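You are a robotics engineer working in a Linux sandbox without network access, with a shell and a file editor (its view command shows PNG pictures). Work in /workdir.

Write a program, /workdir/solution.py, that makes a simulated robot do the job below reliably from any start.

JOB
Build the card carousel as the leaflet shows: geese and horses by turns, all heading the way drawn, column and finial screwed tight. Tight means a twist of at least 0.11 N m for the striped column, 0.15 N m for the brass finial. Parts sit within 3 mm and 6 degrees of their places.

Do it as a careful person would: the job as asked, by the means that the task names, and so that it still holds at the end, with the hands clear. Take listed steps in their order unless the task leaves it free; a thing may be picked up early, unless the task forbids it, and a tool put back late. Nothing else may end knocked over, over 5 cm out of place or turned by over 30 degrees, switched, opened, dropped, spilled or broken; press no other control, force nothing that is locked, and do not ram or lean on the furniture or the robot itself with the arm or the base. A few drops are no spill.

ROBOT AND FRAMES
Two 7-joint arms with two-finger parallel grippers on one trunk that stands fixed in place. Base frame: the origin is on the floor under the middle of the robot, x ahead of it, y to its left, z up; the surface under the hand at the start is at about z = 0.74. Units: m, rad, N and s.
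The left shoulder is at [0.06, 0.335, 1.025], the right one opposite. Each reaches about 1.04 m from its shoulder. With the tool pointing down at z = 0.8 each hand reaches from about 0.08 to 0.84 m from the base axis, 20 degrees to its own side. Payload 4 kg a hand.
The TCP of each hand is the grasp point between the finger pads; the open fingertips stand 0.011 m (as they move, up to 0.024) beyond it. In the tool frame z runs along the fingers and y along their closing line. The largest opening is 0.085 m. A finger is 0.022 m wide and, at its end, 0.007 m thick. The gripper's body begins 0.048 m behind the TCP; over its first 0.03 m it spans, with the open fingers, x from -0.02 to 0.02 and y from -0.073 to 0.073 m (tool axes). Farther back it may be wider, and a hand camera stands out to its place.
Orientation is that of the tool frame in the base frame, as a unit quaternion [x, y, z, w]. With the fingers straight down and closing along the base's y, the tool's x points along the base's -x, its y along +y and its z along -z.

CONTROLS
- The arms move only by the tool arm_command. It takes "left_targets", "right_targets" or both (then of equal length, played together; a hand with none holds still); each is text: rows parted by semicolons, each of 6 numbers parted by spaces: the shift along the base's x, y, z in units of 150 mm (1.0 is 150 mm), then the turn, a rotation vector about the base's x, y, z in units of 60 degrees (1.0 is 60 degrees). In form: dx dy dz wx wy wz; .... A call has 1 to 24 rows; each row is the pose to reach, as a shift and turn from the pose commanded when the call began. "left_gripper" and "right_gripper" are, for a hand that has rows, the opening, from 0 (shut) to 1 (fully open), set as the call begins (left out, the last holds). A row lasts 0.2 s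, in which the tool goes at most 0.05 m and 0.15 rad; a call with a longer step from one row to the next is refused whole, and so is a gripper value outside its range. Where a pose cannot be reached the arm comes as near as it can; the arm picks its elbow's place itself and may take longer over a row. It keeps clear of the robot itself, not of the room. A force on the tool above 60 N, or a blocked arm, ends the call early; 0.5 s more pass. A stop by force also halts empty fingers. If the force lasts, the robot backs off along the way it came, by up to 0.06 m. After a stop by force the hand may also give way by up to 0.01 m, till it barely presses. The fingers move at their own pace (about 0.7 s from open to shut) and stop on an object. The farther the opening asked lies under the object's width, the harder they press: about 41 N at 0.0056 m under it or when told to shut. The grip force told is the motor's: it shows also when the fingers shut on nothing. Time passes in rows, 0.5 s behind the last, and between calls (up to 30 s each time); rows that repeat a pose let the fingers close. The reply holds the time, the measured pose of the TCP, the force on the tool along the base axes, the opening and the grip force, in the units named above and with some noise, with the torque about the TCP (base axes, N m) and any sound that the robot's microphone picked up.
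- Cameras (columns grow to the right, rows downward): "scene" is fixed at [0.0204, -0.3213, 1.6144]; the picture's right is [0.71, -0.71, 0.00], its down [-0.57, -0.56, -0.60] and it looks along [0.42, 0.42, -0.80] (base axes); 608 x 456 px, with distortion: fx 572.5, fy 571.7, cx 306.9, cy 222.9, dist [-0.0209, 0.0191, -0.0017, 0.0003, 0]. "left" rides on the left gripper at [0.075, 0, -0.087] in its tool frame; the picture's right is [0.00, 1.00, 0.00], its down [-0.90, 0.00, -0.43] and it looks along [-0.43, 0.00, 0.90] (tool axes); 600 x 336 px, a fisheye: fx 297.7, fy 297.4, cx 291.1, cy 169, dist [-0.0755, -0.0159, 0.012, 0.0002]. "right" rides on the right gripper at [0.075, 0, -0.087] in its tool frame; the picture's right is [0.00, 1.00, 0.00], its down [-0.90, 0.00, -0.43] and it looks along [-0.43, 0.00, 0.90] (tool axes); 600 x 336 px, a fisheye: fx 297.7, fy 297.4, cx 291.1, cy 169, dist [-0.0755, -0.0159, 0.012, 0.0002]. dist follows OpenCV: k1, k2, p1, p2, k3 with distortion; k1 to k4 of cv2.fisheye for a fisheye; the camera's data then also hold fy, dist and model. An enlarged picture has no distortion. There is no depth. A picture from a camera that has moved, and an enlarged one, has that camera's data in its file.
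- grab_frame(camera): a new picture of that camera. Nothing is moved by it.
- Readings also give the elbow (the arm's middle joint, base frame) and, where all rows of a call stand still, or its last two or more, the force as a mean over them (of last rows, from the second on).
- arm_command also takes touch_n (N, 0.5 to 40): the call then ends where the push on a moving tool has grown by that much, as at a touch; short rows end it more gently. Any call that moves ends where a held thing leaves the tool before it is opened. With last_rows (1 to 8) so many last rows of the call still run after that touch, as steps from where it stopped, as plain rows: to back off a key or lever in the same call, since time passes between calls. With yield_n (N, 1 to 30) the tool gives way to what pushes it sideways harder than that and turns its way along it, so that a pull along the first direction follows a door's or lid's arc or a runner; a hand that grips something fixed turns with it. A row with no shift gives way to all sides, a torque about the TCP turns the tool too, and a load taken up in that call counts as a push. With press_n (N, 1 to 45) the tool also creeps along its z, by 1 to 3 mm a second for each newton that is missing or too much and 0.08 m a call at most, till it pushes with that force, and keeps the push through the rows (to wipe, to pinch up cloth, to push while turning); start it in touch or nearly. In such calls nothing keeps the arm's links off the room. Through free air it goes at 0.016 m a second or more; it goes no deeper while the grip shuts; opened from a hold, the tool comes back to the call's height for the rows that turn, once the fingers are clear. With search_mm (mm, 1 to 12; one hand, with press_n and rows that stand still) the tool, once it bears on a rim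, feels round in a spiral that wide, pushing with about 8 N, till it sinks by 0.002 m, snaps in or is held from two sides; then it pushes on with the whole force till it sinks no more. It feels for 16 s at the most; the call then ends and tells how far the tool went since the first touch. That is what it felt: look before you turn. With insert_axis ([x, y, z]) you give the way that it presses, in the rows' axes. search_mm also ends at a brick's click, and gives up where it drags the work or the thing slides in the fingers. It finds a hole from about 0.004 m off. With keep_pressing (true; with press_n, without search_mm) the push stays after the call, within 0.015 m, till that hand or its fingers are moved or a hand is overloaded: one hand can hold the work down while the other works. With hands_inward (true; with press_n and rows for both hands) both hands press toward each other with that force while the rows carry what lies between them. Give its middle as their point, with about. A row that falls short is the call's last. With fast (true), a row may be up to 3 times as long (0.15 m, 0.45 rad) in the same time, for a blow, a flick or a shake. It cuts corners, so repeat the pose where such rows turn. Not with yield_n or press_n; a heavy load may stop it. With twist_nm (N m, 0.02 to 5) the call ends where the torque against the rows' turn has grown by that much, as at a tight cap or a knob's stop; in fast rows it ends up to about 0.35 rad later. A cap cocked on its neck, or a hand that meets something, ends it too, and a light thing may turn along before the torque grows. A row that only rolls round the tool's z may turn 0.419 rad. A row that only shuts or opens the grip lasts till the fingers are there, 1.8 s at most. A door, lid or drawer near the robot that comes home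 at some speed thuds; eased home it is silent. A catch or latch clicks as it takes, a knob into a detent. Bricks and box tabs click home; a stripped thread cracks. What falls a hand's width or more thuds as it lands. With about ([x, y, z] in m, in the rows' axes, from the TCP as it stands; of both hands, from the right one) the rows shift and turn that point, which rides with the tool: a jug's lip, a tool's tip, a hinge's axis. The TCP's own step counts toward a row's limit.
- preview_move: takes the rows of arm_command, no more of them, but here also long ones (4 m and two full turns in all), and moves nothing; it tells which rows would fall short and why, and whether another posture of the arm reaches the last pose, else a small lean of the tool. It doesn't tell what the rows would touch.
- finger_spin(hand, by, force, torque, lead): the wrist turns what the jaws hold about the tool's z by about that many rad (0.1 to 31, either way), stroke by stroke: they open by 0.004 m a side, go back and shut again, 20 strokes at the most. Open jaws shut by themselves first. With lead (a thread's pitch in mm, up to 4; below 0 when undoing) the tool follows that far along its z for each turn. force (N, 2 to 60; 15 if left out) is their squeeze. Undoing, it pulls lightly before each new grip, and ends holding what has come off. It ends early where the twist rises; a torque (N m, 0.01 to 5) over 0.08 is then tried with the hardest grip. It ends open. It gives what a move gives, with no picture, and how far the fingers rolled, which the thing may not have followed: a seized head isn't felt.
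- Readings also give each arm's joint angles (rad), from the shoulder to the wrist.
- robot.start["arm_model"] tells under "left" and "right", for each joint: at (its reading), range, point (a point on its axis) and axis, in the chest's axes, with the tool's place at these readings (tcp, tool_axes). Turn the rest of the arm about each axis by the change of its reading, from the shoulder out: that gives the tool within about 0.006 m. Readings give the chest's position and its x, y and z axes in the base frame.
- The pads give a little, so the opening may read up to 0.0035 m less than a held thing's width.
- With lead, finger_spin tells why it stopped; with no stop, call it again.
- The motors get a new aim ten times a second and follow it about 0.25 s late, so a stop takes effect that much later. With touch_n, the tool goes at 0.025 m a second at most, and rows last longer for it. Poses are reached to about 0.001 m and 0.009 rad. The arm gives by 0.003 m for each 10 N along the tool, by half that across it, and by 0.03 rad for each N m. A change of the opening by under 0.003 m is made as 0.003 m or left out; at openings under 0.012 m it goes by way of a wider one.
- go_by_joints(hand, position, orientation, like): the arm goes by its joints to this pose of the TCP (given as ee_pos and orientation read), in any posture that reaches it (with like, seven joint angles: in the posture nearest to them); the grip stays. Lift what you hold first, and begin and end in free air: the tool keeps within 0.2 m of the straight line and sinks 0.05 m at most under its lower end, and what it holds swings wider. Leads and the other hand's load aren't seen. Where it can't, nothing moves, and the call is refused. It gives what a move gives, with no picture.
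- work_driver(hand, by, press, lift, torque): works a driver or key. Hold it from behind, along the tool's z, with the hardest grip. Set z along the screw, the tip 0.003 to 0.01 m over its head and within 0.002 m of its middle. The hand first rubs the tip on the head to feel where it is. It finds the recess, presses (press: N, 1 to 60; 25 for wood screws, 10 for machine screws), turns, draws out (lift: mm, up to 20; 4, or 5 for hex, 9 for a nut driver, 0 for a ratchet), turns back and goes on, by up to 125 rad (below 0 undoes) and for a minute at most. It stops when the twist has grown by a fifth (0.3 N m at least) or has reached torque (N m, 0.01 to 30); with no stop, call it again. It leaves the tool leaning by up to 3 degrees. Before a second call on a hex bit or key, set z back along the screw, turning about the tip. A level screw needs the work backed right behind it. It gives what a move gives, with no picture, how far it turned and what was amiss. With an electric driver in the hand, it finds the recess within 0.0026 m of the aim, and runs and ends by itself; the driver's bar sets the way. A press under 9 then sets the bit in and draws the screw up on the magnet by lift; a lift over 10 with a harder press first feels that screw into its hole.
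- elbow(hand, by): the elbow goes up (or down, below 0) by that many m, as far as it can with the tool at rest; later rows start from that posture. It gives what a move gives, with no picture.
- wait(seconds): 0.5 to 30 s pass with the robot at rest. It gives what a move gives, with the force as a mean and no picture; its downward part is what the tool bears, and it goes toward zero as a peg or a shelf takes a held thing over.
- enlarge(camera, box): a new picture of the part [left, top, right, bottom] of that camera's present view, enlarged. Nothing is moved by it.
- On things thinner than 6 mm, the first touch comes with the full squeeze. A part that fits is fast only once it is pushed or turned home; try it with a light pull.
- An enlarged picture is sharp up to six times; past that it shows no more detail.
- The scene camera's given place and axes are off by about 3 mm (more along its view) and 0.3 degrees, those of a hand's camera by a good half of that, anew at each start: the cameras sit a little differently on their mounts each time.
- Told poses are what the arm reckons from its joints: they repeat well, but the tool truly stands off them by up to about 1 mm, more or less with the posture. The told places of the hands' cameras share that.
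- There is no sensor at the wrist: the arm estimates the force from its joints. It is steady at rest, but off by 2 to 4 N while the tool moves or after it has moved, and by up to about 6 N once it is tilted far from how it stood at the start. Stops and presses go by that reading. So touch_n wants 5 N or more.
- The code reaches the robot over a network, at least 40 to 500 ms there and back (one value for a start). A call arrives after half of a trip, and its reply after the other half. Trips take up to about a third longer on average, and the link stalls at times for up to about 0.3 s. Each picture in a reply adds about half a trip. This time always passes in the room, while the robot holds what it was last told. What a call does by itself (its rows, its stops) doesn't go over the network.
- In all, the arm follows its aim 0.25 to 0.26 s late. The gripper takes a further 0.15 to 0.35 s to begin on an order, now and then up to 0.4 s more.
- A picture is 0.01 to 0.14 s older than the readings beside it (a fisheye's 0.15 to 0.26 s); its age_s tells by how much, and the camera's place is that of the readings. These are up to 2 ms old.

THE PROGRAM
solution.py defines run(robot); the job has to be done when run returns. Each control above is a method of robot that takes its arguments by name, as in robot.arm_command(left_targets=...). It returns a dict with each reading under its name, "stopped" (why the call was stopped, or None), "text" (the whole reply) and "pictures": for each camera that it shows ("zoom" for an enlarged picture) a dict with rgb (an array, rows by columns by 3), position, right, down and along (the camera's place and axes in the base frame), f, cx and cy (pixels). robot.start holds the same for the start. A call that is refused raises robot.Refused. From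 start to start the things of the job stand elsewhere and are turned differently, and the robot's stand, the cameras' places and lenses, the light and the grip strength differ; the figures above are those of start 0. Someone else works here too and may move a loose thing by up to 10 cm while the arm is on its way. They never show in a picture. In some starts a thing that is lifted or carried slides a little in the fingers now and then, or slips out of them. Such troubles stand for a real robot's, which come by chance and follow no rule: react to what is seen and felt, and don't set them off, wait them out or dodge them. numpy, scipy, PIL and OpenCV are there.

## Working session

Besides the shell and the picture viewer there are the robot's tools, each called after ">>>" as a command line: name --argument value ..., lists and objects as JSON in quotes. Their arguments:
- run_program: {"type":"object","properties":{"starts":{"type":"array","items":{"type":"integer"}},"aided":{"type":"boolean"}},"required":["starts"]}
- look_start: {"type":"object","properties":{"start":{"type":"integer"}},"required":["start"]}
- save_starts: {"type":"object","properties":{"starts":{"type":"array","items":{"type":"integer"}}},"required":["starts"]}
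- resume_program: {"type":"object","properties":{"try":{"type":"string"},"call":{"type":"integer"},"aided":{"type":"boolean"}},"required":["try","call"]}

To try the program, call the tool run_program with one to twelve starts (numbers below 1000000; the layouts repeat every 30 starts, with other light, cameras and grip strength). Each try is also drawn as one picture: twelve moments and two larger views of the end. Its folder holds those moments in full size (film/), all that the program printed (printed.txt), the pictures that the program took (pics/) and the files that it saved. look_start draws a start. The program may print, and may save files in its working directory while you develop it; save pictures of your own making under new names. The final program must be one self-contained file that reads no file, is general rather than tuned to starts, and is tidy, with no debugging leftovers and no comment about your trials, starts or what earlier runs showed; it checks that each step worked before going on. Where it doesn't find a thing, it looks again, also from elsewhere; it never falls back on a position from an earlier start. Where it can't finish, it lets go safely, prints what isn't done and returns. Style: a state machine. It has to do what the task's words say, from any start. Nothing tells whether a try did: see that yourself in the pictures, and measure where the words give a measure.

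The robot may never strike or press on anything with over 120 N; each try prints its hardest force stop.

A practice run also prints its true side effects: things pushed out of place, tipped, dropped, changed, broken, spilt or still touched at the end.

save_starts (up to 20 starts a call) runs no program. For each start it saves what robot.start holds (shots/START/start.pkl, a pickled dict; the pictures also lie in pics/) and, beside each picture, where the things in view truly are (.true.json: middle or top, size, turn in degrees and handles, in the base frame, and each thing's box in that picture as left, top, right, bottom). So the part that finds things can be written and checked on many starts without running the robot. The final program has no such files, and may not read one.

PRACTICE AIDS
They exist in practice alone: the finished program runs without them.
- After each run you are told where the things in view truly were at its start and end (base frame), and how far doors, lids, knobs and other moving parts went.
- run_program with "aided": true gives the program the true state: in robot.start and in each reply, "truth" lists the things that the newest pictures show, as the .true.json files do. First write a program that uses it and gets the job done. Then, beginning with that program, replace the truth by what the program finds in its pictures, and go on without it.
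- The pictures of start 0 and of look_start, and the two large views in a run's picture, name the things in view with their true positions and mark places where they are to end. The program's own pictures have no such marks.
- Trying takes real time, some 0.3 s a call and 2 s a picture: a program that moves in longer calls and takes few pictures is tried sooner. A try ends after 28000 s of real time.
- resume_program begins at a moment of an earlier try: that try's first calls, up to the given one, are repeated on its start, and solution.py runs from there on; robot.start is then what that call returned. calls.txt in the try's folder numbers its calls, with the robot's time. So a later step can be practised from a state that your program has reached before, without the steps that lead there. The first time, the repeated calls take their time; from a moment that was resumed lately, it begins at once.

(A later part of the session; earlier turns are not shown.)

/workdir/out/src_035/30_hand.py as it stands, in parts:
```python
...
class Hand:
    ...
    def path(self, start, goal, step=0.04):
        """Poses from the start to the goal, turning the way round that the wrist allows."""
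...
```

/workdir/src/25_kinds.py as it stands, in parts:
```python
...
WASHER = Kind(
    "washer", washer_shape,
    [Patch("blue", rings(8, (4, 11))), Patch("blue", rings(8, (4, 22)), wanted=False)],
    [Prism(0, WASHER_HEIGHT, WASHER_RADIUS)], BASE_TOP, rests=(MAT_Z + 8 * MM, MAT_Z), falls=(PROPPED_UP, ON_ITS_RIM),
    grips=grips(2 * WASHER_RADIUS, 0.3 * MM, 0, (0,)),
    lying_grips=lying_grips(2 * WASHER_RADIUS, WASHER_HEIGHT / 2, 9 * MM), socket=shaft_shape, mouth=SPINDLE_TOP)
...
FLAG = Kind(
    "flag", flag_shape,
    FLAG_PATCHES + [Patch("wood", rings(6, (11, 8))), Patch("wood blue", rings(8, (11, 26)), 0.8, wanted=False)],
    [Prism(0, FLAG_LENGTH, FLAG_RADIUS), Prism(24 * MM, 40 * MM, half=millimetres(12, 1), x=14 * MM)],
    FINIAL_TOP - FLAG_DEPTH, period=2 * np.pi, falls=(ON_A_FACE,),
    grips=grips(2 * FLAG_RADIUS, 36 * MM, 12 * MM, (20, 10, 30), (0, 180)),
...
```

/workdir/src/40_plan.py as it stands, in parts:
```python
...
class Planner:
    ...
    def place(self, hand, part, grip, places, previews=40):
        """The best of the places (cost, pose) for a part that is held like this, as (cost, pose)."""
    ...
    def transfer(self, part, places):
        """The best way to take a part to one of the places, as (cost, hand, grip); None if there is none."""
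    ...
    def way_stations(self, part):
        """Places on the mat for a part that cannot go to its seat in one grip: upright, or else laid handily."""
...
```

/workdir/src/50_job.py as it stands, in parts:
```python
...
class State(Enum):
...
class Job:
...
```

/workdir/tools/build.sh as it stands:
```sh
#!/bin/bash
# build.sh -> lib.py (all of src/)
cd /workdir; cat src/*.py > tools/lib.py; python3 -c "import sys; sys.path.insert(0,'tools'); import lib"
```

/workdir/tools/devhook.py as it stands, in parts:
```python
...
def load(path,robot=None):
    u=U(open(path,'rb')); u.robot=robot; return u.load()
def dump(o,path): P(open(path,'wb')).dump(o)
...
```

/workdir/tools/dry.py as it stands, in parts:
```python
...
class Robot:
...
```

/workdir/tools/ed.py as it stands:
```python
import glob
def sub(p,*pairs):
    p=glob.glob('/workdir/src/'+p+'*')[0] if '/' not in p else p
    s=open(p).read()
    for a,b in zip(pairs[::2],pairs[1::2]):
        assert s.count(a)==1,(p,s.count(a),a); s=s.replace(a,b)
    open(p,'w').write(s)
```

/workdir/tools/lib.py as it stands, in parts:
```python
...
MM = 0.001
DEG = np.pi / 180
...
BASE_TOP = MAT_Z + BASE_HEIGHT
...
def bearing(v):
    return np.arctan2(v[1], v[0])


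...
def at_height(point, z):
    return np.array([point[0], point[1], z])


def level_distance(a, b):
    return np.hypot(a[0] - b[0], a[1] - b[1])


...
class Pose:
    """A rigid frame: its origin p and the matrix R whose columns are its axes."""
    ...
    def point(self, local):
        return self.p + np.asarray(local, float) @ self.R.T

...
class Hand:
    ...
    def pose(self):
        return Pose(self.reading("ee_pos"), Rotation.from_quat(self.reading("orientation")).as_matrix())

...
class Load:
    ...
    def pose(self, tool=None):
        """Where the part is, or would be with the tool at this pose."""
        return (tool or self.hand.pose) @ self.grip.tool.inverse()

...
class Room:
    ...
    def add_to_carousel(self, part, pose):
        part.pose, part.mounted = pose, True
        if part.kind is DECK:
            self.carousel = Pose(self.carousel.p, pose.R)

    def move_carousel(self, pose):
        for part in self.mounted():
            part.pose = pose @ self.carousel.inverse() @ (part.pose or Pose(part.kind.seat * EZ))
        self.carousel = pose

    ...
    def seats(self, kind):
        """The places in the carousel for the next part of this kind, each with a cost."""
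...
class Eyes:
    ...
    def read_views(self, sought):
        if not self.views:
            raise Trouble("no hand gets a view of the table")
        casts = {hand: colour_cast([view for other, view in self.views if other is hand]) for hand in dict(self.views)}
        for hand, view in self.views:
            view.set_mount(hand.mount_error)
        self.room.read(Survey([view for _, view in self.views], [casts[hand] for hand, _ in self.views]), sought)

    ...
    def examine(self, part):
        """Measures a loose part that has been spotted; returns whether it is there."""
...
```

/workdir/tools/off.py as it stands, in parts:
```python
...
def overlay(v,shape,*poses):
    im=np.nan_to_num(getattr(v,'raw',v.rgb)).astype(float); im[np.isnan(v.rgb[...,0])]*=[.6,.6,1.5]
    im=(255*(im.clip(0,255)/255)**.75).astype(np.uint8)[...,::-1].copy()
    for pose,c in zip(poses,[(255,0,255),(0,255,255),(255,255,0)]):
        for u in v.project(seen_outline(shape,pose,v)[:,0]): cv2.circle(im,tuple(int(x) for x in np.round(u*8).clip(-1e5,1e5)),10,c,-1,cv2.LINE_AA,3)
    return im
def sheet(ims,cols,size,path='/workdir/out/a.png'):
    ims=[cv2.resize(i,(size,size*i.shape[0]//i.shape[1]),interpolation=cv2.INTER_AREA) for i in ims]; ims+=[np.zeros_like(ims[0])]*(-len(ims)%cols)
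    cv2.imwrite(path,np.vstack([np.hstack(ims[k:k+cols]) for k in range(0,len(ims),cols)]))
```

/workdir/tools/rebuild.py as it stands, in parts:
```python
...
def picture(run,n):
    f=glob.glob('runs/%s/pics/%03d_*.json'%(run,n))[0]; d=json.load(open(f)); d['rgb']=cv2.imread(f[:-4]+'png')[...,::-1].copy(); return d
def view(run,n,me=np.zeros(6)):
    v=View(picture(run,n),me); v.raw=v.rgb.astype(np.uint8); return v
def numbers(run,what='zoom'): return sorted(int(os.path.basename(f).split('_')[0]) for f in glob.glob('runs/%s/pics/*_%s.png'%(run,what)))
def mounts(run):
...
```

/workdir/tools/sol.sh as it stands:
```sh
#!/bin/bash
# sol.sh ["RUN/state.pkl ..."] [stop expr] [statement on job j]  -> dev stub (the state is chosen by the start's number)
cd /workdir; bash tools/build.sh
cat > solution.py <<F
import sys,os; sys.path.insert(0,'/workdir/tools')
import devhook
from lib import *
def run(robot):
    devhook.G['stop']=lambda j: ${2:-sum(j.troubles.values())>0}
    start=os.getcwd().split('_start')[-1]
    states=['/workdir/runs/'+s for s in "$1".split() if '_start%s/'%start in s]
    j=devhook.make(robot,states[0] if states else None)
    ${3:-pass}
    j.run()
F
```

```bash
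cd /workdir && python - <<'E'
import sys; sys.path.insert(0,'tools')
from ed import sub
sub('00_head','''    @property
    def yaw(self):''','''    @property
    def toppled(self):
        return self.lean > 45 * DEG

    @property
    def yaw(self):''')
sub('25_kinds','if spotted.lean < 45 * DEG:','if not spotted.toppled:')
sub('35_room','return self.pose.lean > 45 * DEG','return self.pose.toppled','return self.source.lean > 45 * DEG','return self.source.toppled')
sub('40_plan','''        on_shaft = not part.kind.foot and level_distance(pose.p, self.room.carousel.p) < 10 * MM and pose.lean < 0.5
''','''        on_shaft = not (part.kind.foot or pose.toppled) and level_distance(pose.p, self.room.carousel.p) < 10 * MM
''')
sub('45_eyes','if kind is FLAG and pose.lean > 45 * DEG:','if pose.toppled and kind is FLAG:','elif pose.lean > 45 * DEG and not kind.period:','elif pose.toppled and not kind.period:')
sub('50_job','if not into_holder and place.lean < 45 * DEG:','if not (into_holder or place.toppled):')
E
bash tools/build.sh
cat >> tools/rebuild.py <<'E'
def job_at(run,done,survey_numbers,sought=True,left_at=None):
    "a job with so many steps done, which has read these whole pictures (figures' seats are guessed)"
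    import dry
    j=Job(dry.Robot(0)); m=mounts(run); j.calibrated=True; room=j.room
    for h in j.hands: h.mount_error=m[h.side]; h.lens=picture(run,0) if 0 else dict(json.load(open('runs/%s/pics/000_%s.json'%(run,h.side))),rgb=np.zeros((336,600,3),np.uint8)); dry.put(h,h.rest)
    def read(ns,part):
        j.eyes.views=[(j.hands[bool(glob.glob('runs/%s/pics/%03d_right.png'%(run,n)))],view(run,n)) for n in ns]; j.eyes.read_views(part)
    read(numbers(run,'left')[1:5]+numbers(run,'right')[1:5],None)
    for part in room.parts[1:done+1]:
        room.add_to_carousel(part,room.seats(part.kind)[0][1]); part.checked=True
        if part.kind.twist: part.tight=True; part.turned=part.kind.home
    j.reviewed=done>9; j.part=room.parts[done+1] if sought else None; room.left_at=left_at
    read(survey_numbers,j.part); j.eyes.views=[]; j.eyes.surveys=2
    return j
def save(j,path):
    class P(pickle.Pickler):
        def persistent_id(s,o):
            if isinstance(o,Kind): return ('kind',o.name)
            if o is j.link.robot: return ('robot',0)
    rd=j.link.readings; j.link.readings=None; P(open(path,'wb')).dump(j); j.link.readings=rd
E
cat > /tmp/t.py <<'E'
import sys; sys.path.insert(0,'/workdir/tools')
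from rebuild import *
run='074_start102'
j=job_at(run,0,[160,164,168,173,181,185,189,193],left_at=Pose([.543,.017,BASE_TOP]))
for p in [j.part.pose]+j.room.leads: print(p.point(WASHER.middle)*1000,'lean %.0f'%(p.lean/DEG),'brg %.0f'%(bearing(p.R[:,2])/DEG))
save(j,'runs/074_start102/state_hand.pkl')
m=mounts(run); ims=[]
guess=[p for p in [j.part.pose]+j.room.leads if p.toppled][0]
for a,b in ((198,204),(208,214),(218,222),(227,231),(236,240),(244,250),(254,260),(314,320)):
    vs=[view(run,n,m['right']) for n in (a,b)]
    j.eyes.from_two_sides=lambda *x: vs; j.part.pose=guess; t=time.time()
    ok=j.eyes.examine(j.part); p=j.part.pose
    print(a,ok,p.point(WASHER.middle)*1000,'lean %.0f'%(p.lean/DEG),'brg %.0f'%(bearing(p.R[:,2])/DEG),'%.0fs'%(time.time()-t))
    ims+=[overlay(v,washer_shape,p) for v in vs]
    if ok:
        r=j.planner.transfer(j.part,j.planner.way_stations(j.part)); print('   plan',r and (round(r[0],2),r[1].side,(p@r[2].tool).R[:,2]))
sheet(ims,6,260)
E
python /tmp/t.py; grep -n "grab_frame" runs/074_start102/calls.txt | sed -n 9,22p | cut -d: -f2 | tr '\n' ';'
```

```text
[543.  17. 771.] lean 0 brg 0
[549.   21.  780.2] lean 41 brg 60
[551.   25.  783.9] lean 80 brg -100
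[563.   15.  770.8] lean 60 brg -150
[563.   13.  768.2] lean 41 brg -140
[577.   33.  777.7] lean 28 brg -160
[537.   -3.  782.8] lean 60 brg -20
[567.   -1.  783.9] lean 80 brg 160
[537.   49.  780.2] lean 41 brg -170
[555.  -1. 759.] lean 0 brg 0
[567.  37. 751.] lean 0 brg 0
[559. -31. 751.] lean 0 brg 0
198 True [548.6  22.2 783.6] lean 90 brg -107 23s
   plan (np.float64(1.7), 'right', array([ 0.2,  0.7, -0.7]))
208 True [548.9  21.7 783.4] lean 90 brg -107 1s
   plan (np.float64(1.76), 'right', array([ 0.2,  0.7, -0.7]))
218 True [548.1  22.7 783.4] lean 88 brg 72 1s
   plan (np.float64(1.49), 'left', array([-0.2, -0.7, -0.7]))
227 True [549.7  23.7 782.4] lean 83 brg -106 25s
   plan (np.float64(1.56), 'right', array([ 0.2,  0.6, -0.8]))
236 True [548.5  22.  783.3] lean 90 brg -107 1s
   plan (np.float64(1.79), 'right', array([ 0.2,  0.7, -0.7]))
244 True [548.8  21.2 784.3] lean 89 brg -108 1s
   plan (np.float64(1.52), 'left', array([ 0.2,  0.7, -0.7]))
254 True [548.5  22.2 783.7] lean 90 brg -107 1s
   plan (np.float64(1.69), 'right', array([ 0.2,  0.7, -0.7]))
314 True [548.4  22.1 783.1] lean 90 brg -107 25s
   plan (np.float64(1.81), 'left', array([ 0.2,  0.7, -0.7]))
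121 132.7 s grab_frame;123 134.4 s grab_frame;125 136.2 s grab_frame;127 137.9 s grab_frame;129 139.6 s grab_frame;138 152.1 s grab_frame;142 154.7 s grab_frame;146 156.8 s grab_frame;150 159.7 s grab_frame;157 166.9 s grab_frame;161 169.0 s grab_frame;165 171.1 s grab_frame;169 173.2 s grab_frame;245 283.8 s grab_frame;
```

View /workdir/out/a.png

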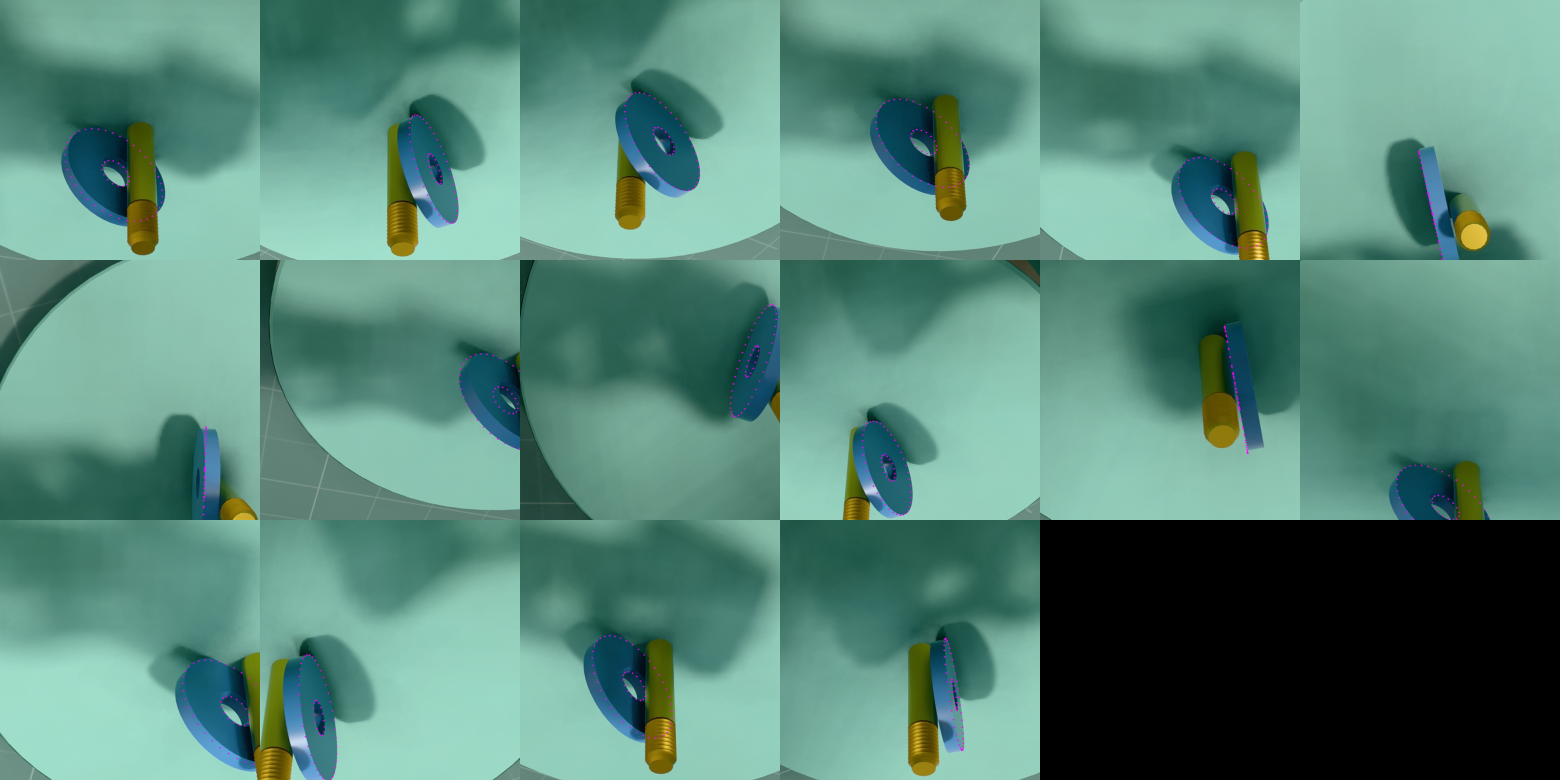

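```bash
cd /workdir && grep -c toppled src/*.py && cat > /tmp/t.py <<'E'
import sys; sys.path.insert(0,'/workdir/tools')
from rebuild import *
run='074_start104'
j=job_at(run,11,[1399,1403,1407,1411,1418,1422,1426,1430],left_at=Pose([.594,.05,FLAG.seat]))
print(j.room.carousel.p)
for p in [j.part.pose]+j.room.leads: print(p.point(FLAG.middle)*1000,'lean %.0f'%(p.lean/DEG),'brg %.0f'%(bearing(p.R[:,2])/DEG))
j.state=State.FIND; j.room.move_carousel(Pose(at_height(j.room.carousel.p,0),j.room.carousel.R))
save(j,'runs/074_start104/state_1363.pkl')
run='074_start102'
j=job_at(run,0,[160,164,168,173,181,185,189,193],left_at=Pose([.543,.017,BASE_TOP])); j.state=State.FIND
save(j,'runs/074_start102/state_0169.pkl')
E
python /tmp/t.py; sed -n 1356,1370p runs/074_start104/calls.txt | tr '\n' ';'; bash tools/sol.sh "074_start102/state_0169.pkl 074_start104/state_1363.pkl" "sum(j.troubles.values())>5 or (j.step==1)"
```

```text
src/00_head.py:1
src/10_vision.py:0
src/15_survey.py:0
src/20_shapes.py:0
src/25_kinds.py:1
src/30_hand.py:0
src/35_room.py:2
src/40_plan.py:1
src/45_eyes.py:2
src/50_job.py:1
[0.6 0.  0. ]
[594.   50.  962.5] lean 0 brg 0
[575.  185.  746.8] lean 90 brg -92
[505.   51.  896.3] lean 90 brg -116
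[571.  193.  777.5] lean 0 brg 0
[601.  169.  746.8] lean 90 brg -168
1356 2084.5 s preview_move;1357 2084.6 s preview_move;1358 2086.5 s arm_command;1359 2086.6 s grab_frame;1360 2086.7 s preview_move;1361 2086.8 s preview_move;1362 2090.1 s arm_command;1363 2090.2 s grab_frame;1364 2094.6 s preview_move;1365 2094.7 s preview_move;1366 2100.1 s arm_command;1367 2100.2 s enlarge;1368 2100.3 s preview_move;1369 2100.5 s preview_move;1370 2105.9 s arm_command;
```

>>> resume_program --try "074_start102" --call 169 --aided true

```text
start 102: the program ran to its end; ended at 399 s after 202 calls; force stops 0; side effects: none; picture: runs/075_start102/film.png
truly, at the start (base frame, m): carousel base middle [0.542, 0.017, 0.78], turned -90.0 degrees; plastic washer middle [0.378, 0.152, 0.759], turned -90.0 degrees; carousel deck middle [0.356, 0.289, 0.762], turned -73.0 degrees; carousel goose middle [0.517, -0.138, 0.801], turned -90.0 degrees; carousel horse middle [0.517, -0.213, 0.801], turned -90.0 degrees; carousel goose middle [0.597, -0.288, 0.801], turned -90.0 degrees; carousel horse middle [0.597, -0.139, 0.801], turned -90.0 degrees; carousel goose middle [0.597, -0.213, 0.801], turned -90.0 degrees; carousel horse middle [0.517, -0.288, 0.801], turned -90.0 degrees; striped canopy middle [0.57, 0.282, 0.773], turned -90.0 degrees; pennant flag middle [0.407, -0.236, 0.777], turned -90.0 degrees; striped column middle [0.703, 0.125, 0.755], turned 152.0 degrees; brass finial middle [0.355, -0.06, 0.762], turned 179.0 degrees; carousel project board middle [0.487, 0.017, 0.751], turned -90.0 degrees
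truly, at the end (base frame, m): carousel base middle [0.541, 0.018, 0.78], turned -90.0 degrees; plastic washer middle [0.542, 0.018, 0.771], turned 38.0 degrees; carousel deck middle [0.356, 0.289, 0.762], turned -73.0 degrees; carousel goose middle [0.517, -0.138, 0.801], turned -90.0 degrees; carousel horse middle [0.517, -0.213, 0.801], turned -90.0 degrees; carousel goose middle [0.597, -0.288, 0.801], turned -90.0 degrees; carousel horse middle [0.597, -0.139, 0.801], turned -90.0 degrees; carousel goose middle [0.597, -0.213, 0.801], turned -90.0 degrees; carousel horse middle [0.517, -0.288, 0.801], turned -90.0 degrees; striped canopy middle [0.57, 0.282, 0.773], turned -90.0 degrees; pennant flag middle [0.407, -0.236, 0.777], turned -90.0 degrees; striped column middle [0.703, 0.125, 0.755], turned 152.0 degrees; brass finial middle [0.355, -0.06, 0.762], turned 179.0 degrees; carousel project board middle [0.487, 0.017, 0.751], turned -90.0 degrees; carousel leaflet middle [0.862, -0.008, 0.873], turned -82.0 degrees; tree layer middle [0.626, -0.565, 0.799], turned -90.0 degrees
MOUNT: the washer does not go into its seat
```

>>> resume_program --try "074_start104" --call 1363 --aided true

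```text
start 104: the program ran to its end; ended at 2519 s after 447 calls; force stops 0; side effects: none; picture: runs/076_start104/film.png
truly, at the start (base frame, m): carousel base middle [0.592, 0.019, 0.78], turned -90.0 degrees; plastic washer middle [0.426, 0.153, 0.759], turned -90.0 degrees; carousel deck middle [0.416, 0.303, 0.762], turned -47.0 degrees; carousel goose middle [0.568, -0.136, 0.801], turned -90.0 degrees; carousel horse middle [0.569, -0.211, 0.801], turned -90.0 degrees; carousel goose middle [0.649, -0.285, 0.801], turned -90.0 degrees; carousel horse middle [0.648, -0.135, 0.801], turned -90.0 degrees; carousel goose middle [0.649, -0.21, 0.801], turned -90.0 degrees; carousel horse middle [0.569, -0.286, 0.801], turned -90.0 degrees; striped canopy middle [0.642, 0.3, 0.773], turned -70.0 degrees; pennant flag middle [0.459, -0.234, 0.777], turned -90.0 degrees; striped column middle [0.631, 0.155, 0.814], turned -90.0 degrees; brass finial middle [0.503, -0.155, 0.762], turned 25.0 degrees; carousel project board middle [0.537, 0.019, 0.751], turned -90.0 degrees; battery light bar middle [0.629, -0.565, 0.757], turned -90.0 degrees; tree layer middle [0.676, -0.565, 0.799], turned -90.0 degrees
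truly, at the end (base frame, m): carousel base middle [0.594, 0.021, 0.78], turned -135.0 degrees; carousel deck middle [0.594, 0.021, 0.786], turned -31.0 degrees; carousel goose middle [0.568, 0.066, 0.824], turned -150.0 degrees; carousel horse middle [0.542, 0.021, 0.824], turned -89.0 degrees; carousel goose middle [0.567, -0.024, 0.824], turned -31.0 degrees; carousel horse middle [0.62, 0.066, 0.824], turned 150.0 degrees; carousel goose middle [0.646, 0.02, 0.824], turned 89.0 degrees; carousel horse middle [0.62, -0.024, 0.824], turned 29.0 degrees; striped canopy middle [0.594, 0.021, 0.896], turned -154.0 degrees; pennant flag middle [0.389, -0.57, 0.742], turned -77.0 degrees; striped column middle [0.594, 0.021, 0.865], turned -30.0 degrees; brass finial middle [0.594, 0.021, 0.933], turned -170.0 degrees; carousel project board middle [0.537, 0.019, 0.751], turned -90.0 degrees; battery light bar middle [0.629, -0.565, 0.757], turned -90.0 degrees; tree layer middle [0.676, -0.565, 0.799], turned -90.0 degrees; scalloped mount middle [0.724, -0.565, 0.799], turned -90.0 degrees
MOUNT: the flag does not go into its seat
MOUNT: the flag does not go into its seat
MOUNT: the flag does not go into its seat
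SURVEY: the right arm did not get through: stopped in row 17 (right hand): the held thing left the tool; the commanded pose is now the measured one
FIND: the flag is not in sight
FIND: the flag is not in sight
```

```bash
cd /workdir; grep -v "preview" runs/075_start102/log.txt | grep -n "" | sed -n 1,400p | grep -v fit_best | cut -c1-190 | sed -n 1,75p
```

```text
12:[174 17s]    f012_washer_fit_freely sup 0.81 p [548.   20.4 782.9] loc [-0.  0. -0.] rot [-0. -0. -0.] TRUE d[ 0. -1.  1.] tilt 90 yaw 163.0 (est lean 90.2 yaw 73)
13:[174 26s]    plan 1.78 w32 o44 right z [0.21, 0.67, -0.71] x [0.21, 0.68, 0.7]
14:[175 26s]       r {'right_gripper': 0.5176470588235293} p [530.4  24.9 853.3] F [-1.5 -1.2  0.2] Tz 0.09 w 44.4 g 0   
15:[176 29s]       JOINTS right arm_command [-0.26, 0.99, -0.93, 1.85, 0.65, 0.13, 0.46]
16:[177 29s]    f013_washer_last_look sup 0.77 p [549.1  24.3 782.9] loc [-0. -0. -0.] rot [-0.1  0.   0. ] TRUE d[ 0. -1.  1.] tilt 90 yaw 163.0 (est lean 89.8 yaw -107)
17:[178 30s]       JOINTS right arm_command [-0.26, 1.03, -0.91, 1.86, 0.66, 0.08, 0.47]
18:[179 31s]       r {'touch_n': 10} p [545.3  10.3 798.9] F [-1.3  3.   4.2] Tz -0.20 w 44.4 g 0   
19:[179 31s]       JOINTS right arm_command [-0.23, 1.07, -0.85, 1.86, 0.68, 0.02, 0.48]
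20:[180 33s]       r {'right_gripper': 0.0} p [545.3  10.2 799. ] F [-1.2  3.3  4. ] Tz -0.27 w 29.6 g 42   
21:[180 33s]       JOINTS right arm_command [-0.23, 1.07, -0.85, 1.86, 0.68, 0.02, 0.48]
22:[181 36s]       JOINTS right arm_command [-0.29, 0.99, -0.96, 1.85, 0.64, 0.14, 0.46]
23:[185 45s]    f014_washer_measure_load sup 0.89 p [430.5 -41.2 787.2] loc [0.9 0.4 1. ] rot [0.3 0.  0.3] TRUE d[-1.  1. -0.] tilt 179 yaw 144.0 (est lean 0.6 yaw -59)
24:[186 47s]       glance foot [430.55, -41.21, 787.43]
25:[187 49s]       r {'touch_n': 8} p [420.1 -26.7 787.4] F [-2.6  1.5 -1.7] Tz 0.16 w 29.6 g 42   
26:[188 50s]       glance foot [429.2, -40.7, 773.48]
27:[189 52s]       r {'touch_n': 8} p [419.8 -27.3 780.9] F [-3.   0.7 -2.7] Tz 0.22 w 29.6 g 42   
28:[190 52s]       glance foot [428.81, -41.79, 766.97]
29:[191 54s]       r {'touch_n': 8} p [420.2 -26.2 786.8] F [-3.6 -0.6 -4.2] Tz 0.35 w 29.6 g 42   
30:[192 55s]       glance foot [429.33, -40.48, 772.87]
31:[193 57s]       r {'touch_n': 8} p [419.3 -27.  781.6] F [-3.4  0.7 -1.5] Tz 0.20 w 29.6 g 42   
32:[194 57s]       glance foot [428.31, -41.18, 767.63]
33:[195 59s]       r {'touch_n': 8} p [420.5 -26.9 787.2] F [-3.5  0.7 -3.7] Tz 0.37 w 29.6 g 42   
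34:[196 59s]       glance foot [429.4, -41.02, 773.18]
35:[197 61s]       r {'touch_n': 8} p [419.2 -26.6 781.1] F [-2.8  1.  -2.4] Tz 0.29 w 29.6 g 42   
36:[198 62s]       glance foot [428.51, -41.19, 767.16]
37:[199 65s]       r {'touch_n': 6} p [419.2 -26.3 773.2] F [-3.5  0.5  1.6] Tz 0.32 w 29.6 g 42   
38:[200 68s]       r {'right_gripper': 0.5176470588235293} p [419.4 -26.2 772.1] F [-3.5  1.1 -1.3] Tz 0.20 w 44.4 g 0   
40:[205 74s]    f016_washer_fit_freely sup 0.79 p [428.5 -38.4 748.9] loc [-0.  0.  0.] rot [-0.2 -0.   0. ] TRUE d[-1. -1.  0.] tilt 180 yaw 142.0 (est lean 0.1 yaw -60)
41:[206 79s]    plan 0.26 w32 o44 left z [0.0, 0.0, -1.0] x [0.87, 0.5, 0.0]
42:[207 79s]       l {'left_gripper': 0.5176470588235293} p [ 380.8  559.5 1050.1] F [1.4 1.8 0. ] Tz 0.12 w 44.0 g 0   
43:[209 82s]    f017_washer_last_look sup 0.77 p [428.4 -38.9 748.9] loc [ 0.4 -0.3  0. ] rot [-0.  0.  0.] TRUE d[-0. -0.  0.] tilt 180 yaw 142.0 (est lean 0.2 yaw -60)
44:[211 83s]       l {'touch_n': 10} p [428.9 -39.3 772.6] F [-0.2  0.7  0.7] Tz 0.02 w 44.0 g 0   
45:[212 86s]       l {'left_gripper': 0.0} p [428.9 -38.5 772.8] F [0.5 0.7 0.5] Tz 0.03 w 29.6 g 41   
46:[215 92s]    f018_washer_locate_carousel sup 0.97 p [542.9  16.5 749. ] loc [-2.1 -2.5  0. ] rot [0. 0. 0.] 
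47:[216 92s]    f019_washer_measure_mouth sup 0.84 p [542.6  16.5 812. ] loc [-0.2 -0.2  0. ] rot [0. 0. 0.] 
48:[218 95s]    f020_washer_measure_load sup 0.70 p [544.4  18.  839.1] loc [-0.1  2.5  1.6] rot [-3.9 -0.1 -0. ] TRUE d[-3. -2. -2.] tilt 180 yaw 157.0 (est lean 3.6 yaw -45)
49:[219 96s]       glance foot [544.6, 17.94, 839.33]
50:[220 100s]       l {'touch_n': 8} p [540.2  14.5 841.9] F [0.8 1.9 0.4] Tz 0.13 w 29.6 g 42   
51:[221 101s]       glance foot [542.67, 16.59, 820.03]
52:[222 102s]       l {'touch_n': 8} p [540.2  14.6 836.7] F [1.2 1.5 0. ] Tz 0.20 w 29.6 g 42   
53:[223 103s]       glance foot [542.37, 16.37, 814.8]
54:[224 106s]       l {'touch_n': 6} p [540.   13.6 835.2] F [0.5 2.3 0.4] Tz 0.07 w 29.6 g 42 stopped in row 5 (left hand): the force on the tool changed by as much as was asked; the c  
55:[225 109s]       l {'touch_n': 8} p [540.1  13.9 835.1] F [0.7 2.3 1.2] Tz 0.02 w 29.6 g 42 stopped in row 3 (left hand): the force on the tool changed by as much as was asked; the c  
56:[228 116s]    f021_washer_locate_carousel sup 0.98 p [542.9  16.3 749. ] loc [ 0.3 -0.2  0. ] rot [0. 0. 0.] 
57:[229 117s]    f022_washer_measure_mouth sup 0.93 p [542.7  16.1 812. ] loc [ 0.3 -0.   0. ] rot [ 0.  0. -0.] 
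58:[231 120s]    f023_washer_measure_load sup 0.68 p [542.1  16.8 837.3] loc [-0.  -0.4 -0.5] rot [-0.5  0.2  0. ] TRUE d[-2.  1. -1.] tilt 176 yaw 82.0 (est lean 0.7 yaw -120)
59:[231 120s]    f024_washer_measure_load sup 0.65 p [542.2  16.8 837.4] loc [ 0.  -0.3 -0.4] rot [-0.4  0.1  0. ] TRUE d[-2.  1. -1.] tilt 176 yaw 82.0 (est lean 0.5 yaw -120)
60:[232 121s]       glance foot [541.86, 16.8, 837.27]
61:[233 124s]       l {'touch_n': 8} p [539.9  17.5 842.2] F [-0.3  2.   0. ] Tz 0.15 w 29.6 g 42   
62:[234 125s]       glance foot [542.42, 15.92, 819.59]
63:[235 127s]       l {'touch_n': 8} p [540.1  17.6 837.6] F [-1.   1.4  1.1] Tz 0.13 w 29.6 g 42   
64:[236 127s]       glance foot [542.96, 15.58, 815.35]
65:[237 135s]       l {'touch_n': 6} p [539.7  17.7 822.2] F [-0.3  2.3  1.8] Tz 0.06 w 29.6 g 42 stopped in row 15 (left hand): the force on the tool changed by as much as was asked; the   
66:[238 139s]       l {'touch_n': 8} p [539.8  17.5 822.2] F [-0.3  2.4  2. ] Tz 0.05 w 29.6 g 42 stopped in row 6 (left hand): the force on the tool changed by as much as was asked; the c  
67:[243 147s]    f025_washer_locate_carousel sup 0.99 p [542.   17.3 749. ] loc [-0.7  1.2  0. ] rot [0. 0. 0.] 
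68:[244 148s]    f026_washer_measure_mouth sup 0.95 p [541.6  16.7 812. ] loc [ 0.7 -0.2  0. ] rot [ 0.  0. -0.] 
69:[246 151s]    f027_washer_measure_load sup 0.68 p [541.6  16.9 837.7] loc [-0.  -0.   0.1] rot [-0.   0.1  0. ] TRUE d[-3.  1. -2.] tilt 176 yaw 97.0 (est lean 0.3 yaw -105)
70:[246 151s]    f028_washer_measure_load sup 0.68 p [541.6  16.9 837.7] loc [-0.   0.   0.1] rot [-0.   0.1  0. ] TRUE d[-3.  1. -2.] tilt 176 yaw 97.0 (est lean 0.3 yaw -105)
71:[247 152s]       glance foot [541.35, 16.76, 837.49]
72:[248 156s]       l {'touch_n': 8} p [538.2  15.4 842.6] F [0.6 0.4 0.4] Tz 0.21 w 29.6 g 42   
73:[249 156s]       glance foot [541.29, 14.39, 820.22]
74:[250 158s]       l {'touch_n': 8} p [538.4  16.1 836.9] F [-1.  -0.8  0.7] Tz 0.20 w 29.6 g 42   
75:[251 159s]       glance foot [541.62, 14.92, 814.71]
76:[252 161s]       l {'touch_n': 6} p [538.1  15.8 835.4] F [-0.8 -0.5 -0.1] Tz 0.05 w 29.6 g 42 stopped in row 5 (left hand): the force on the tool changed by as much as was asked; the c  
77:[253 166s]       l {'touch_n': 8} p [538.8  15.9 832.8] F [-0.3  2.   2.6] Tz -0.03 w 29.6 g 43 stopped in row 7 (left hand): the force on the tool changed by as much as was asked; the c 
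78:[256 172s]    f029_washer_locate_carousel sup 0.99 p [541.8  17.  749. ] loc [0.1 0.3 0. ] rot [0. 0. 0.] 
79:[257 173s]    f030_washer_measure_mouth sup 0.96 p [541.6  16.9 812. ] loc [ 0.1 -0.2  0. ] rot [0. 0. 0.] 
80:[259 176s]    f031_washer_measure_load sup 0.57 p [540.5  15.7 839.2] loc [-0.  -0.6  1.7] rot [-1.8  0.8  0. ] TRUE d[-3.  0. -1.] tilt 172 yaw 113.0 (est lean 2.2 yaw -90)
81:[259 176s]    f032_washer_measure_load sup 0.55 p [540.6  15.8 839.3] loc [-0.  -0.5  1.8] rot [-1.6  0.8  0. ] TRUE d[-3.  0. -1.] tilt 172 yaw 113.0 (est lean 2.0 yaw -90)
82:[260 177s]       glance foot [540.41, 15.73, 839.16]
83:[261 181s]       l {'touch_n': 8} p [538.1  19.2 840. ] F [0.4 1.  0.4] Tz 0.06 w 29.6 g 42   
84:[262 181s]       glance foot [541.79, 18.75, 819.47]
85:[263 183s]       l {'touch_n': 8} p [537.7  19.4 834.7] F [1.4 1.  1.7] Tz -0.02 w 29.6 g 42   
86:[264 184s]       glance foot [540.75, 18.98, 813.99]
87:[265 185s]       l {'touch_n': 8} p [539.1  19.  841.4] F [0.3 0.7 0.9] Tz -0.16 w 29.6 g 42   
```

```bash
cd /workdir && grep -v "preview \|fit_best" runs/076_start104/log.txt | cut -c1-190 | sed -n 1,75p
```

```text
[1363 0s] == FIND flag 11 t=2090 previews 0
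[1369 20s]    f017_flag_fit_freely sup 0.30 p [588.2  23.3 982.8] loc [ 0.4 -1.  -0.4] rot [-1.6 -0.9  0.2] TRUE d[  -5.  143. -211.] tilt 90 yaw 5.0 (est lean 137.3 yaw 80)
[1373 33s]    f019_flag_fit_freely sup 0.74 p [570.4 213.3 750.9] loc [-0.  0. -0.] rot [ 0.  0. -0.] TRUE d[11.  1.  0.] tilt 90 yaw 5.0 (est lean 89.9 yaw -83)
[1373 33s] == PICK flag 11 t=2123 previews 9
[1373 43s]    plan 3.28 w5 o13 left z [0.05, -0.26, -0.96] x [-0.07, 0.96, -0.26]
[1374 45s]       l {'left_gripper': 0.15294117647058825} p [576.1 185.2 840.7] F [-0.1  0.3  0.4] Tz 0.00 w 13.2 g 0   
[1376 47s]    f020_flag_last_look sup 0.81 p [570.9 213.4 750.9] loc [ 0.5  0.  -0.1] rot [-0.   0.1  0. ] TRUE d[11.  1.  0.] tilt 90 yaw 5.0 (est lean 89.9 yaw -83)
[1378 49s]       l {'touch_n': 10} p [574.7 162.2 776.6] F [-0.2 -0.2  2.3] Tz 0.19 w 13.2 g 0   
[1379 51s]       l {'touch_n': 5} p [574.4 161.2 775.4] F [-1.6 -0.5  5.5] Tz 0.13 w 13.5 g 1   
[1380 54s]       l {'left_gripper': 0.0} p [573.6 161.1 775.3] F [-2.8 -0.2  6.6] Tz 0.01 w 4.8 g 38   
[1381 57s] == RELAY flag 11 t=2143 previews 12
[1383 62s]       glance foot [624.61, 199.15, 777.91]
[1384 64s]       l {'touch_n': 8} p [573.  200.6 788.1] F [-0.2 -0.8  0.4] Tz 0.19 w 4.8 g 39   
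[1385 65s]       glance foot [625.58, 198.53, 763.92]
[1386 66s]       l {'touch_n': 8} p [573.1 200.8 783.4] F [-0.2 -1.   0.3] Tz -0.09 w 4.8 g 38   
[1387 67s]       glance foot [625.57, 198.63, 759.13]
[1388 69s]       l {'touch_n': 6} p [573.4 201.8 775.4] F [-1.2 -0.3  3.9] Tz 0.00 w 4.8 g 39   
[1389 73s]       l {'left_gripper': 0.15294117647058825} p [573.2 200.5 775.3] F [-1.8 -0.6  4.7] Tz 0.07 w 13.2 g 0   
[1390 75s] == FIND flag 11 t=2157 previews 14
[1390 75s]    truth [('dec', 786, 0), ('goo', 824, 0), ('goo', 824, 0), ('goo', 824, 0), ('hor', 824, 0), ('hor', 824, 0), ('hor', 824, 0)]
[1394 81s]    f022_flag_fit_freely sup 0.95 p [626.3 198.3 751.3] loc [-0.  0.  0.] rot [ 0.  0. -0.] TRUE d[  0. -12.  -0.] tilt 90 yaw -90.0 (est lean 90.1 yaw -182)
[1394 81s] == PICK flag 11 t=2162 previews 18
[1395 86s]    plan 1.37 w5 o13 right z [0.71, -0.03, -0.71] x [0.71, 0.01, 0.71]
[1396 87s]       r {'right_gripper': 0.15294117647058825} p [ 379.6 -559.8 1050.2] F [0.2 1.  1.5] Tz 0.08 w 13.2 g 0   
[1399 92s]    f023_flag_last_look sup 0.72 p [626.4 196.5 751.3] loc [ 1.9  0.1 -0.1] rot [ 0.  -0.1  0. ] TRUE d[  0. -10.  -0.] tilt 90 yaw -90.0 (est lean 90.1 yaw -182)
[1401 94s]       r {'touch_n': 10} p [565.1 197.5 774.6] F [1.6 1.1 1.1] Tz 0.07 w 13.2 g 0   
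[1402 96s]       r {'touch_n': 5} p [565.2 198.1 773.8] F [0.7 0.2 4.6] Tz 0.02 w 12.9 g 0   
[1403 100s]       r {'right_gripper': 0.0} p [564.8 199.2 773.7] F [1.9 1.8 3.8] Tz 0.06 w 4.8 g 39   
[1404 102s] == MOUNT flag 11 t=2185 previews 22
[1407 109s]    f024_flag_locate_carousel sup 0.65 p [593.5  20.1 872. ] loc [1.1 1.5 0. ] rot [0. 0. 0.] 
[1408 109s]    f025_flag_measure_mouth sup 0.94 p [593.6  20.5 947. ] loc [-0.2 -0.4  0. ] rot [0. 0. 0.] 
[1410 111s]    f026_flag_measure_mouth sup 0.97 p [593.9  21.3 947. ] loc [-0.3 -0.8  0. ] rot [0. 0. 0.] 
[1411 112s]    f027_flag_measure_load sup 0.84 p [593.6  24.2 970.9] loc [ 0.3 -3.3 -0.8] rot [-1.9  0.2  1.1] TRUE d[-12.  -2.   1.] tilt 1 yaw 180.0 (est lean 1.6 yaw -179)
[1412 113s]       glance foot [593.41, 24.36, 970.64]
[1413 115s]       r {'touch_n': 8} p [ 595.7   -2.5 1018.1] F [0.7 2.1 1.9] Tz 0.08 w 4.8 g 39   
[1414 116s]       glance foot [593.51, 22.23, 954.78]
[1415 117s]       r {'touch_n': 8} p [ 596.4   -3.7 1012.8] F [1.5 1.2 2.3] Tz 0.17 w 4.8 g 39   
[1416 118s]       glance foot [594.3, 20.93, 949.57]
[1417 122s]       r {'touch_n': 6} p [ 597.    -3.8 1008.9] F [1.2 1.  2.6] Tz 0.21 w 4.8 g 39 stopped in row 8 (right hand): the force on the tool changed by as much as was asked; the   
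[1418 127s]       r {'touch_n': 8} p [ 596.7   -3.4 1009. ] F [1.3 1.  3.4] Tz 0.03 w 4.8 g 39 stopped in row 6 (right hand): the force on the tool changed by as much as was asked; the   
[1419 129s] == MOUNT flag 11 t=2204 previews 26
[1421 131s]    f028_flag_locate_carousel sup 0.69 p [593.4  20.3 872. ] loc [-1.   0.6  0. ] rot [0. 0. 0.] 
[1422 132s]    f029_flag_measure_mouth sup 0.94 p [593.5  20.3 947. ] loc [-0.1 -0.1  0. ] rot [0. 0. 0.] 
[1424 134s]    f030_flag_measure_mouth sup 1.00 p [594.  21. 947.] loc [-0.4 -0.6  0. ] rot [0. 0. 0.] 
[1425 135s]    f031_flag_measure_load sup 0.84 p [593.1  21.1 971.1] loc [ 0.1 -0.6 -0.1] rot [-0.8 -0.2 -1.2] TRUE d[-11.  -2.   1.] tilt 2 yaw 177.0 (est lean 0.8 yaw -181)
[1426 136s]       glance foot [593.15, 21.12, 971.26]
[1427 138s]       r {'touch_n': 8} p [ 596.5   -3.  1018.5] F [0.9 1.4 3.3] Tz 0.25 w 4.8 g 39   
[1428 139s]       glance foot [594.08, 20.9, 954.74]
[1429 140s]       r {'touch_n': 8} p [ 596.2   -2.2 1013.7] F [0.6 2.5 3.1] Tz 0.21 w 4.8 g 39   
[1430 141s]       glance foot [593.82, 21.91, 949.95]
[1431 142s]       r {'touch_n': 8} p [ 596.5   -3.5 1018.6] F [0.2 2.8 1.6] Tz 0.07 w 4.8 g 39   
[1432 143s]       glance foot [594.2, 20.78, 954.61]
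[1433 144s]       r {'touch_n': 8} p [ 596.7   -3.4 1013.5] F [0.8 2.6 2.2] Tz 0.19 w 4.8 g 39   
[1434 145s]       glance foot [594.5, 20.7, 949.64]
[1435 146s]       r {'touch_n': 8} p [ 595.8   -3.1 1018.6] F [1.7 2.4 1.4] Tz 0.10 w 4.8 g 38   
[1436 147s]       glance foot [593.53, 21.12, 954.66]
[1437 148s]       r {'touch_n': 8} p [ 595.9   -2.9 1013.2] F [1.3 1.7 2.5] Tz 0.15 w 4.8 g 39   
[1438 149s]       glance foot [593.59, 20.99, 949.52]
[1439 153s]       r {'touch_n': 6} p [ 595.5   -2.8 1009.6] F [1.1 2.4 3.6] Tz 0.19 w 4.8 g 39 stopped in row 9 (right hand): the force on the tool changed by as much as was asked; the   
[1440 158s]       r {'touch_n': 8} p [ 596.    -2.6 1009.5] F [0.5 1.9 3.2] Tz 0.04 w 4.8 g 39 stopped in row 6 (right hand): the force on the tool changed by as much as was asked; the   
[1441 161s] == MOUNT flag 11 t=2226 previews 30
[1443 163s]    f032_flag_locate_carousel sup 0.65 p [593.7  20.5 872. ] loc [-0.4  0.3  0. ] rot [0. 0. 0.] 
[1444 164s]    f033_flag_measure_mouth sup 0.94 p [593.6  20.8 947. ] loc [ 0.  -0.3  0. ] rot [0. 0. 0.] 
[1446 166s]    f034_flag_measure_mouth sup 0.97 p [594.1  21.2 947. ] loc [-0.4 -0.4  0. ] rot [0. 0. 0.] 
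[1447 167s]    f035_flag_measure_load sup 0.86 p [593.6  20.5 971.7] loc [0.5 1.6 0.1] rot [ 2.5 -0.5  0. ] TRUE d[-12.  -2.   1.] tilt 3 yaw 178.0 (est lean 2.6 yaw -180)
[1448 168s]       glance foot [593.55, 20.52, 971.78]
[1449 170s]       r {'touch_n': 8} p [ 594.6   -3.8 1017.7] F [-0.2  1.8  2.2] Tz 0.02 w 4.8 g 39   
[1450 171s]       glance foot [592.35, 20.76, 954.92]
[1451 172s]       r {'touch_n': 8} p [ 594.3   -2.9 1011.8] F [0.4 2.2 2.7] Tz -0.02 w 4.8 g 39   
[1452 173s]       glance foot [592.22, 21.88, 949.16]
[1453 174s]       r {'touch_n': 8} p [ 594.1   -4.4 1018.7] F [0.4 1.8 1.4] Tz 0.13 w 4.8 g 38   
[1454 175s]       glance foot [592.17, 20.39, 955.67]
[1455 176s]       r {'touch_n': 8} p [ 593.9   -3.4 1012.4] F [0.3 2.3 2.7] Tz 0.21 w 4.8 g 39   
[1456 177s]       glance foot [591.59, 21.36, 949.34]
[1457 178s]       r {'touch_n': 8} p [ 595.1   -3.1 1018. ] F [0.3 2.4 2.1] Tz 0.10 w 4.8 g 39   
```

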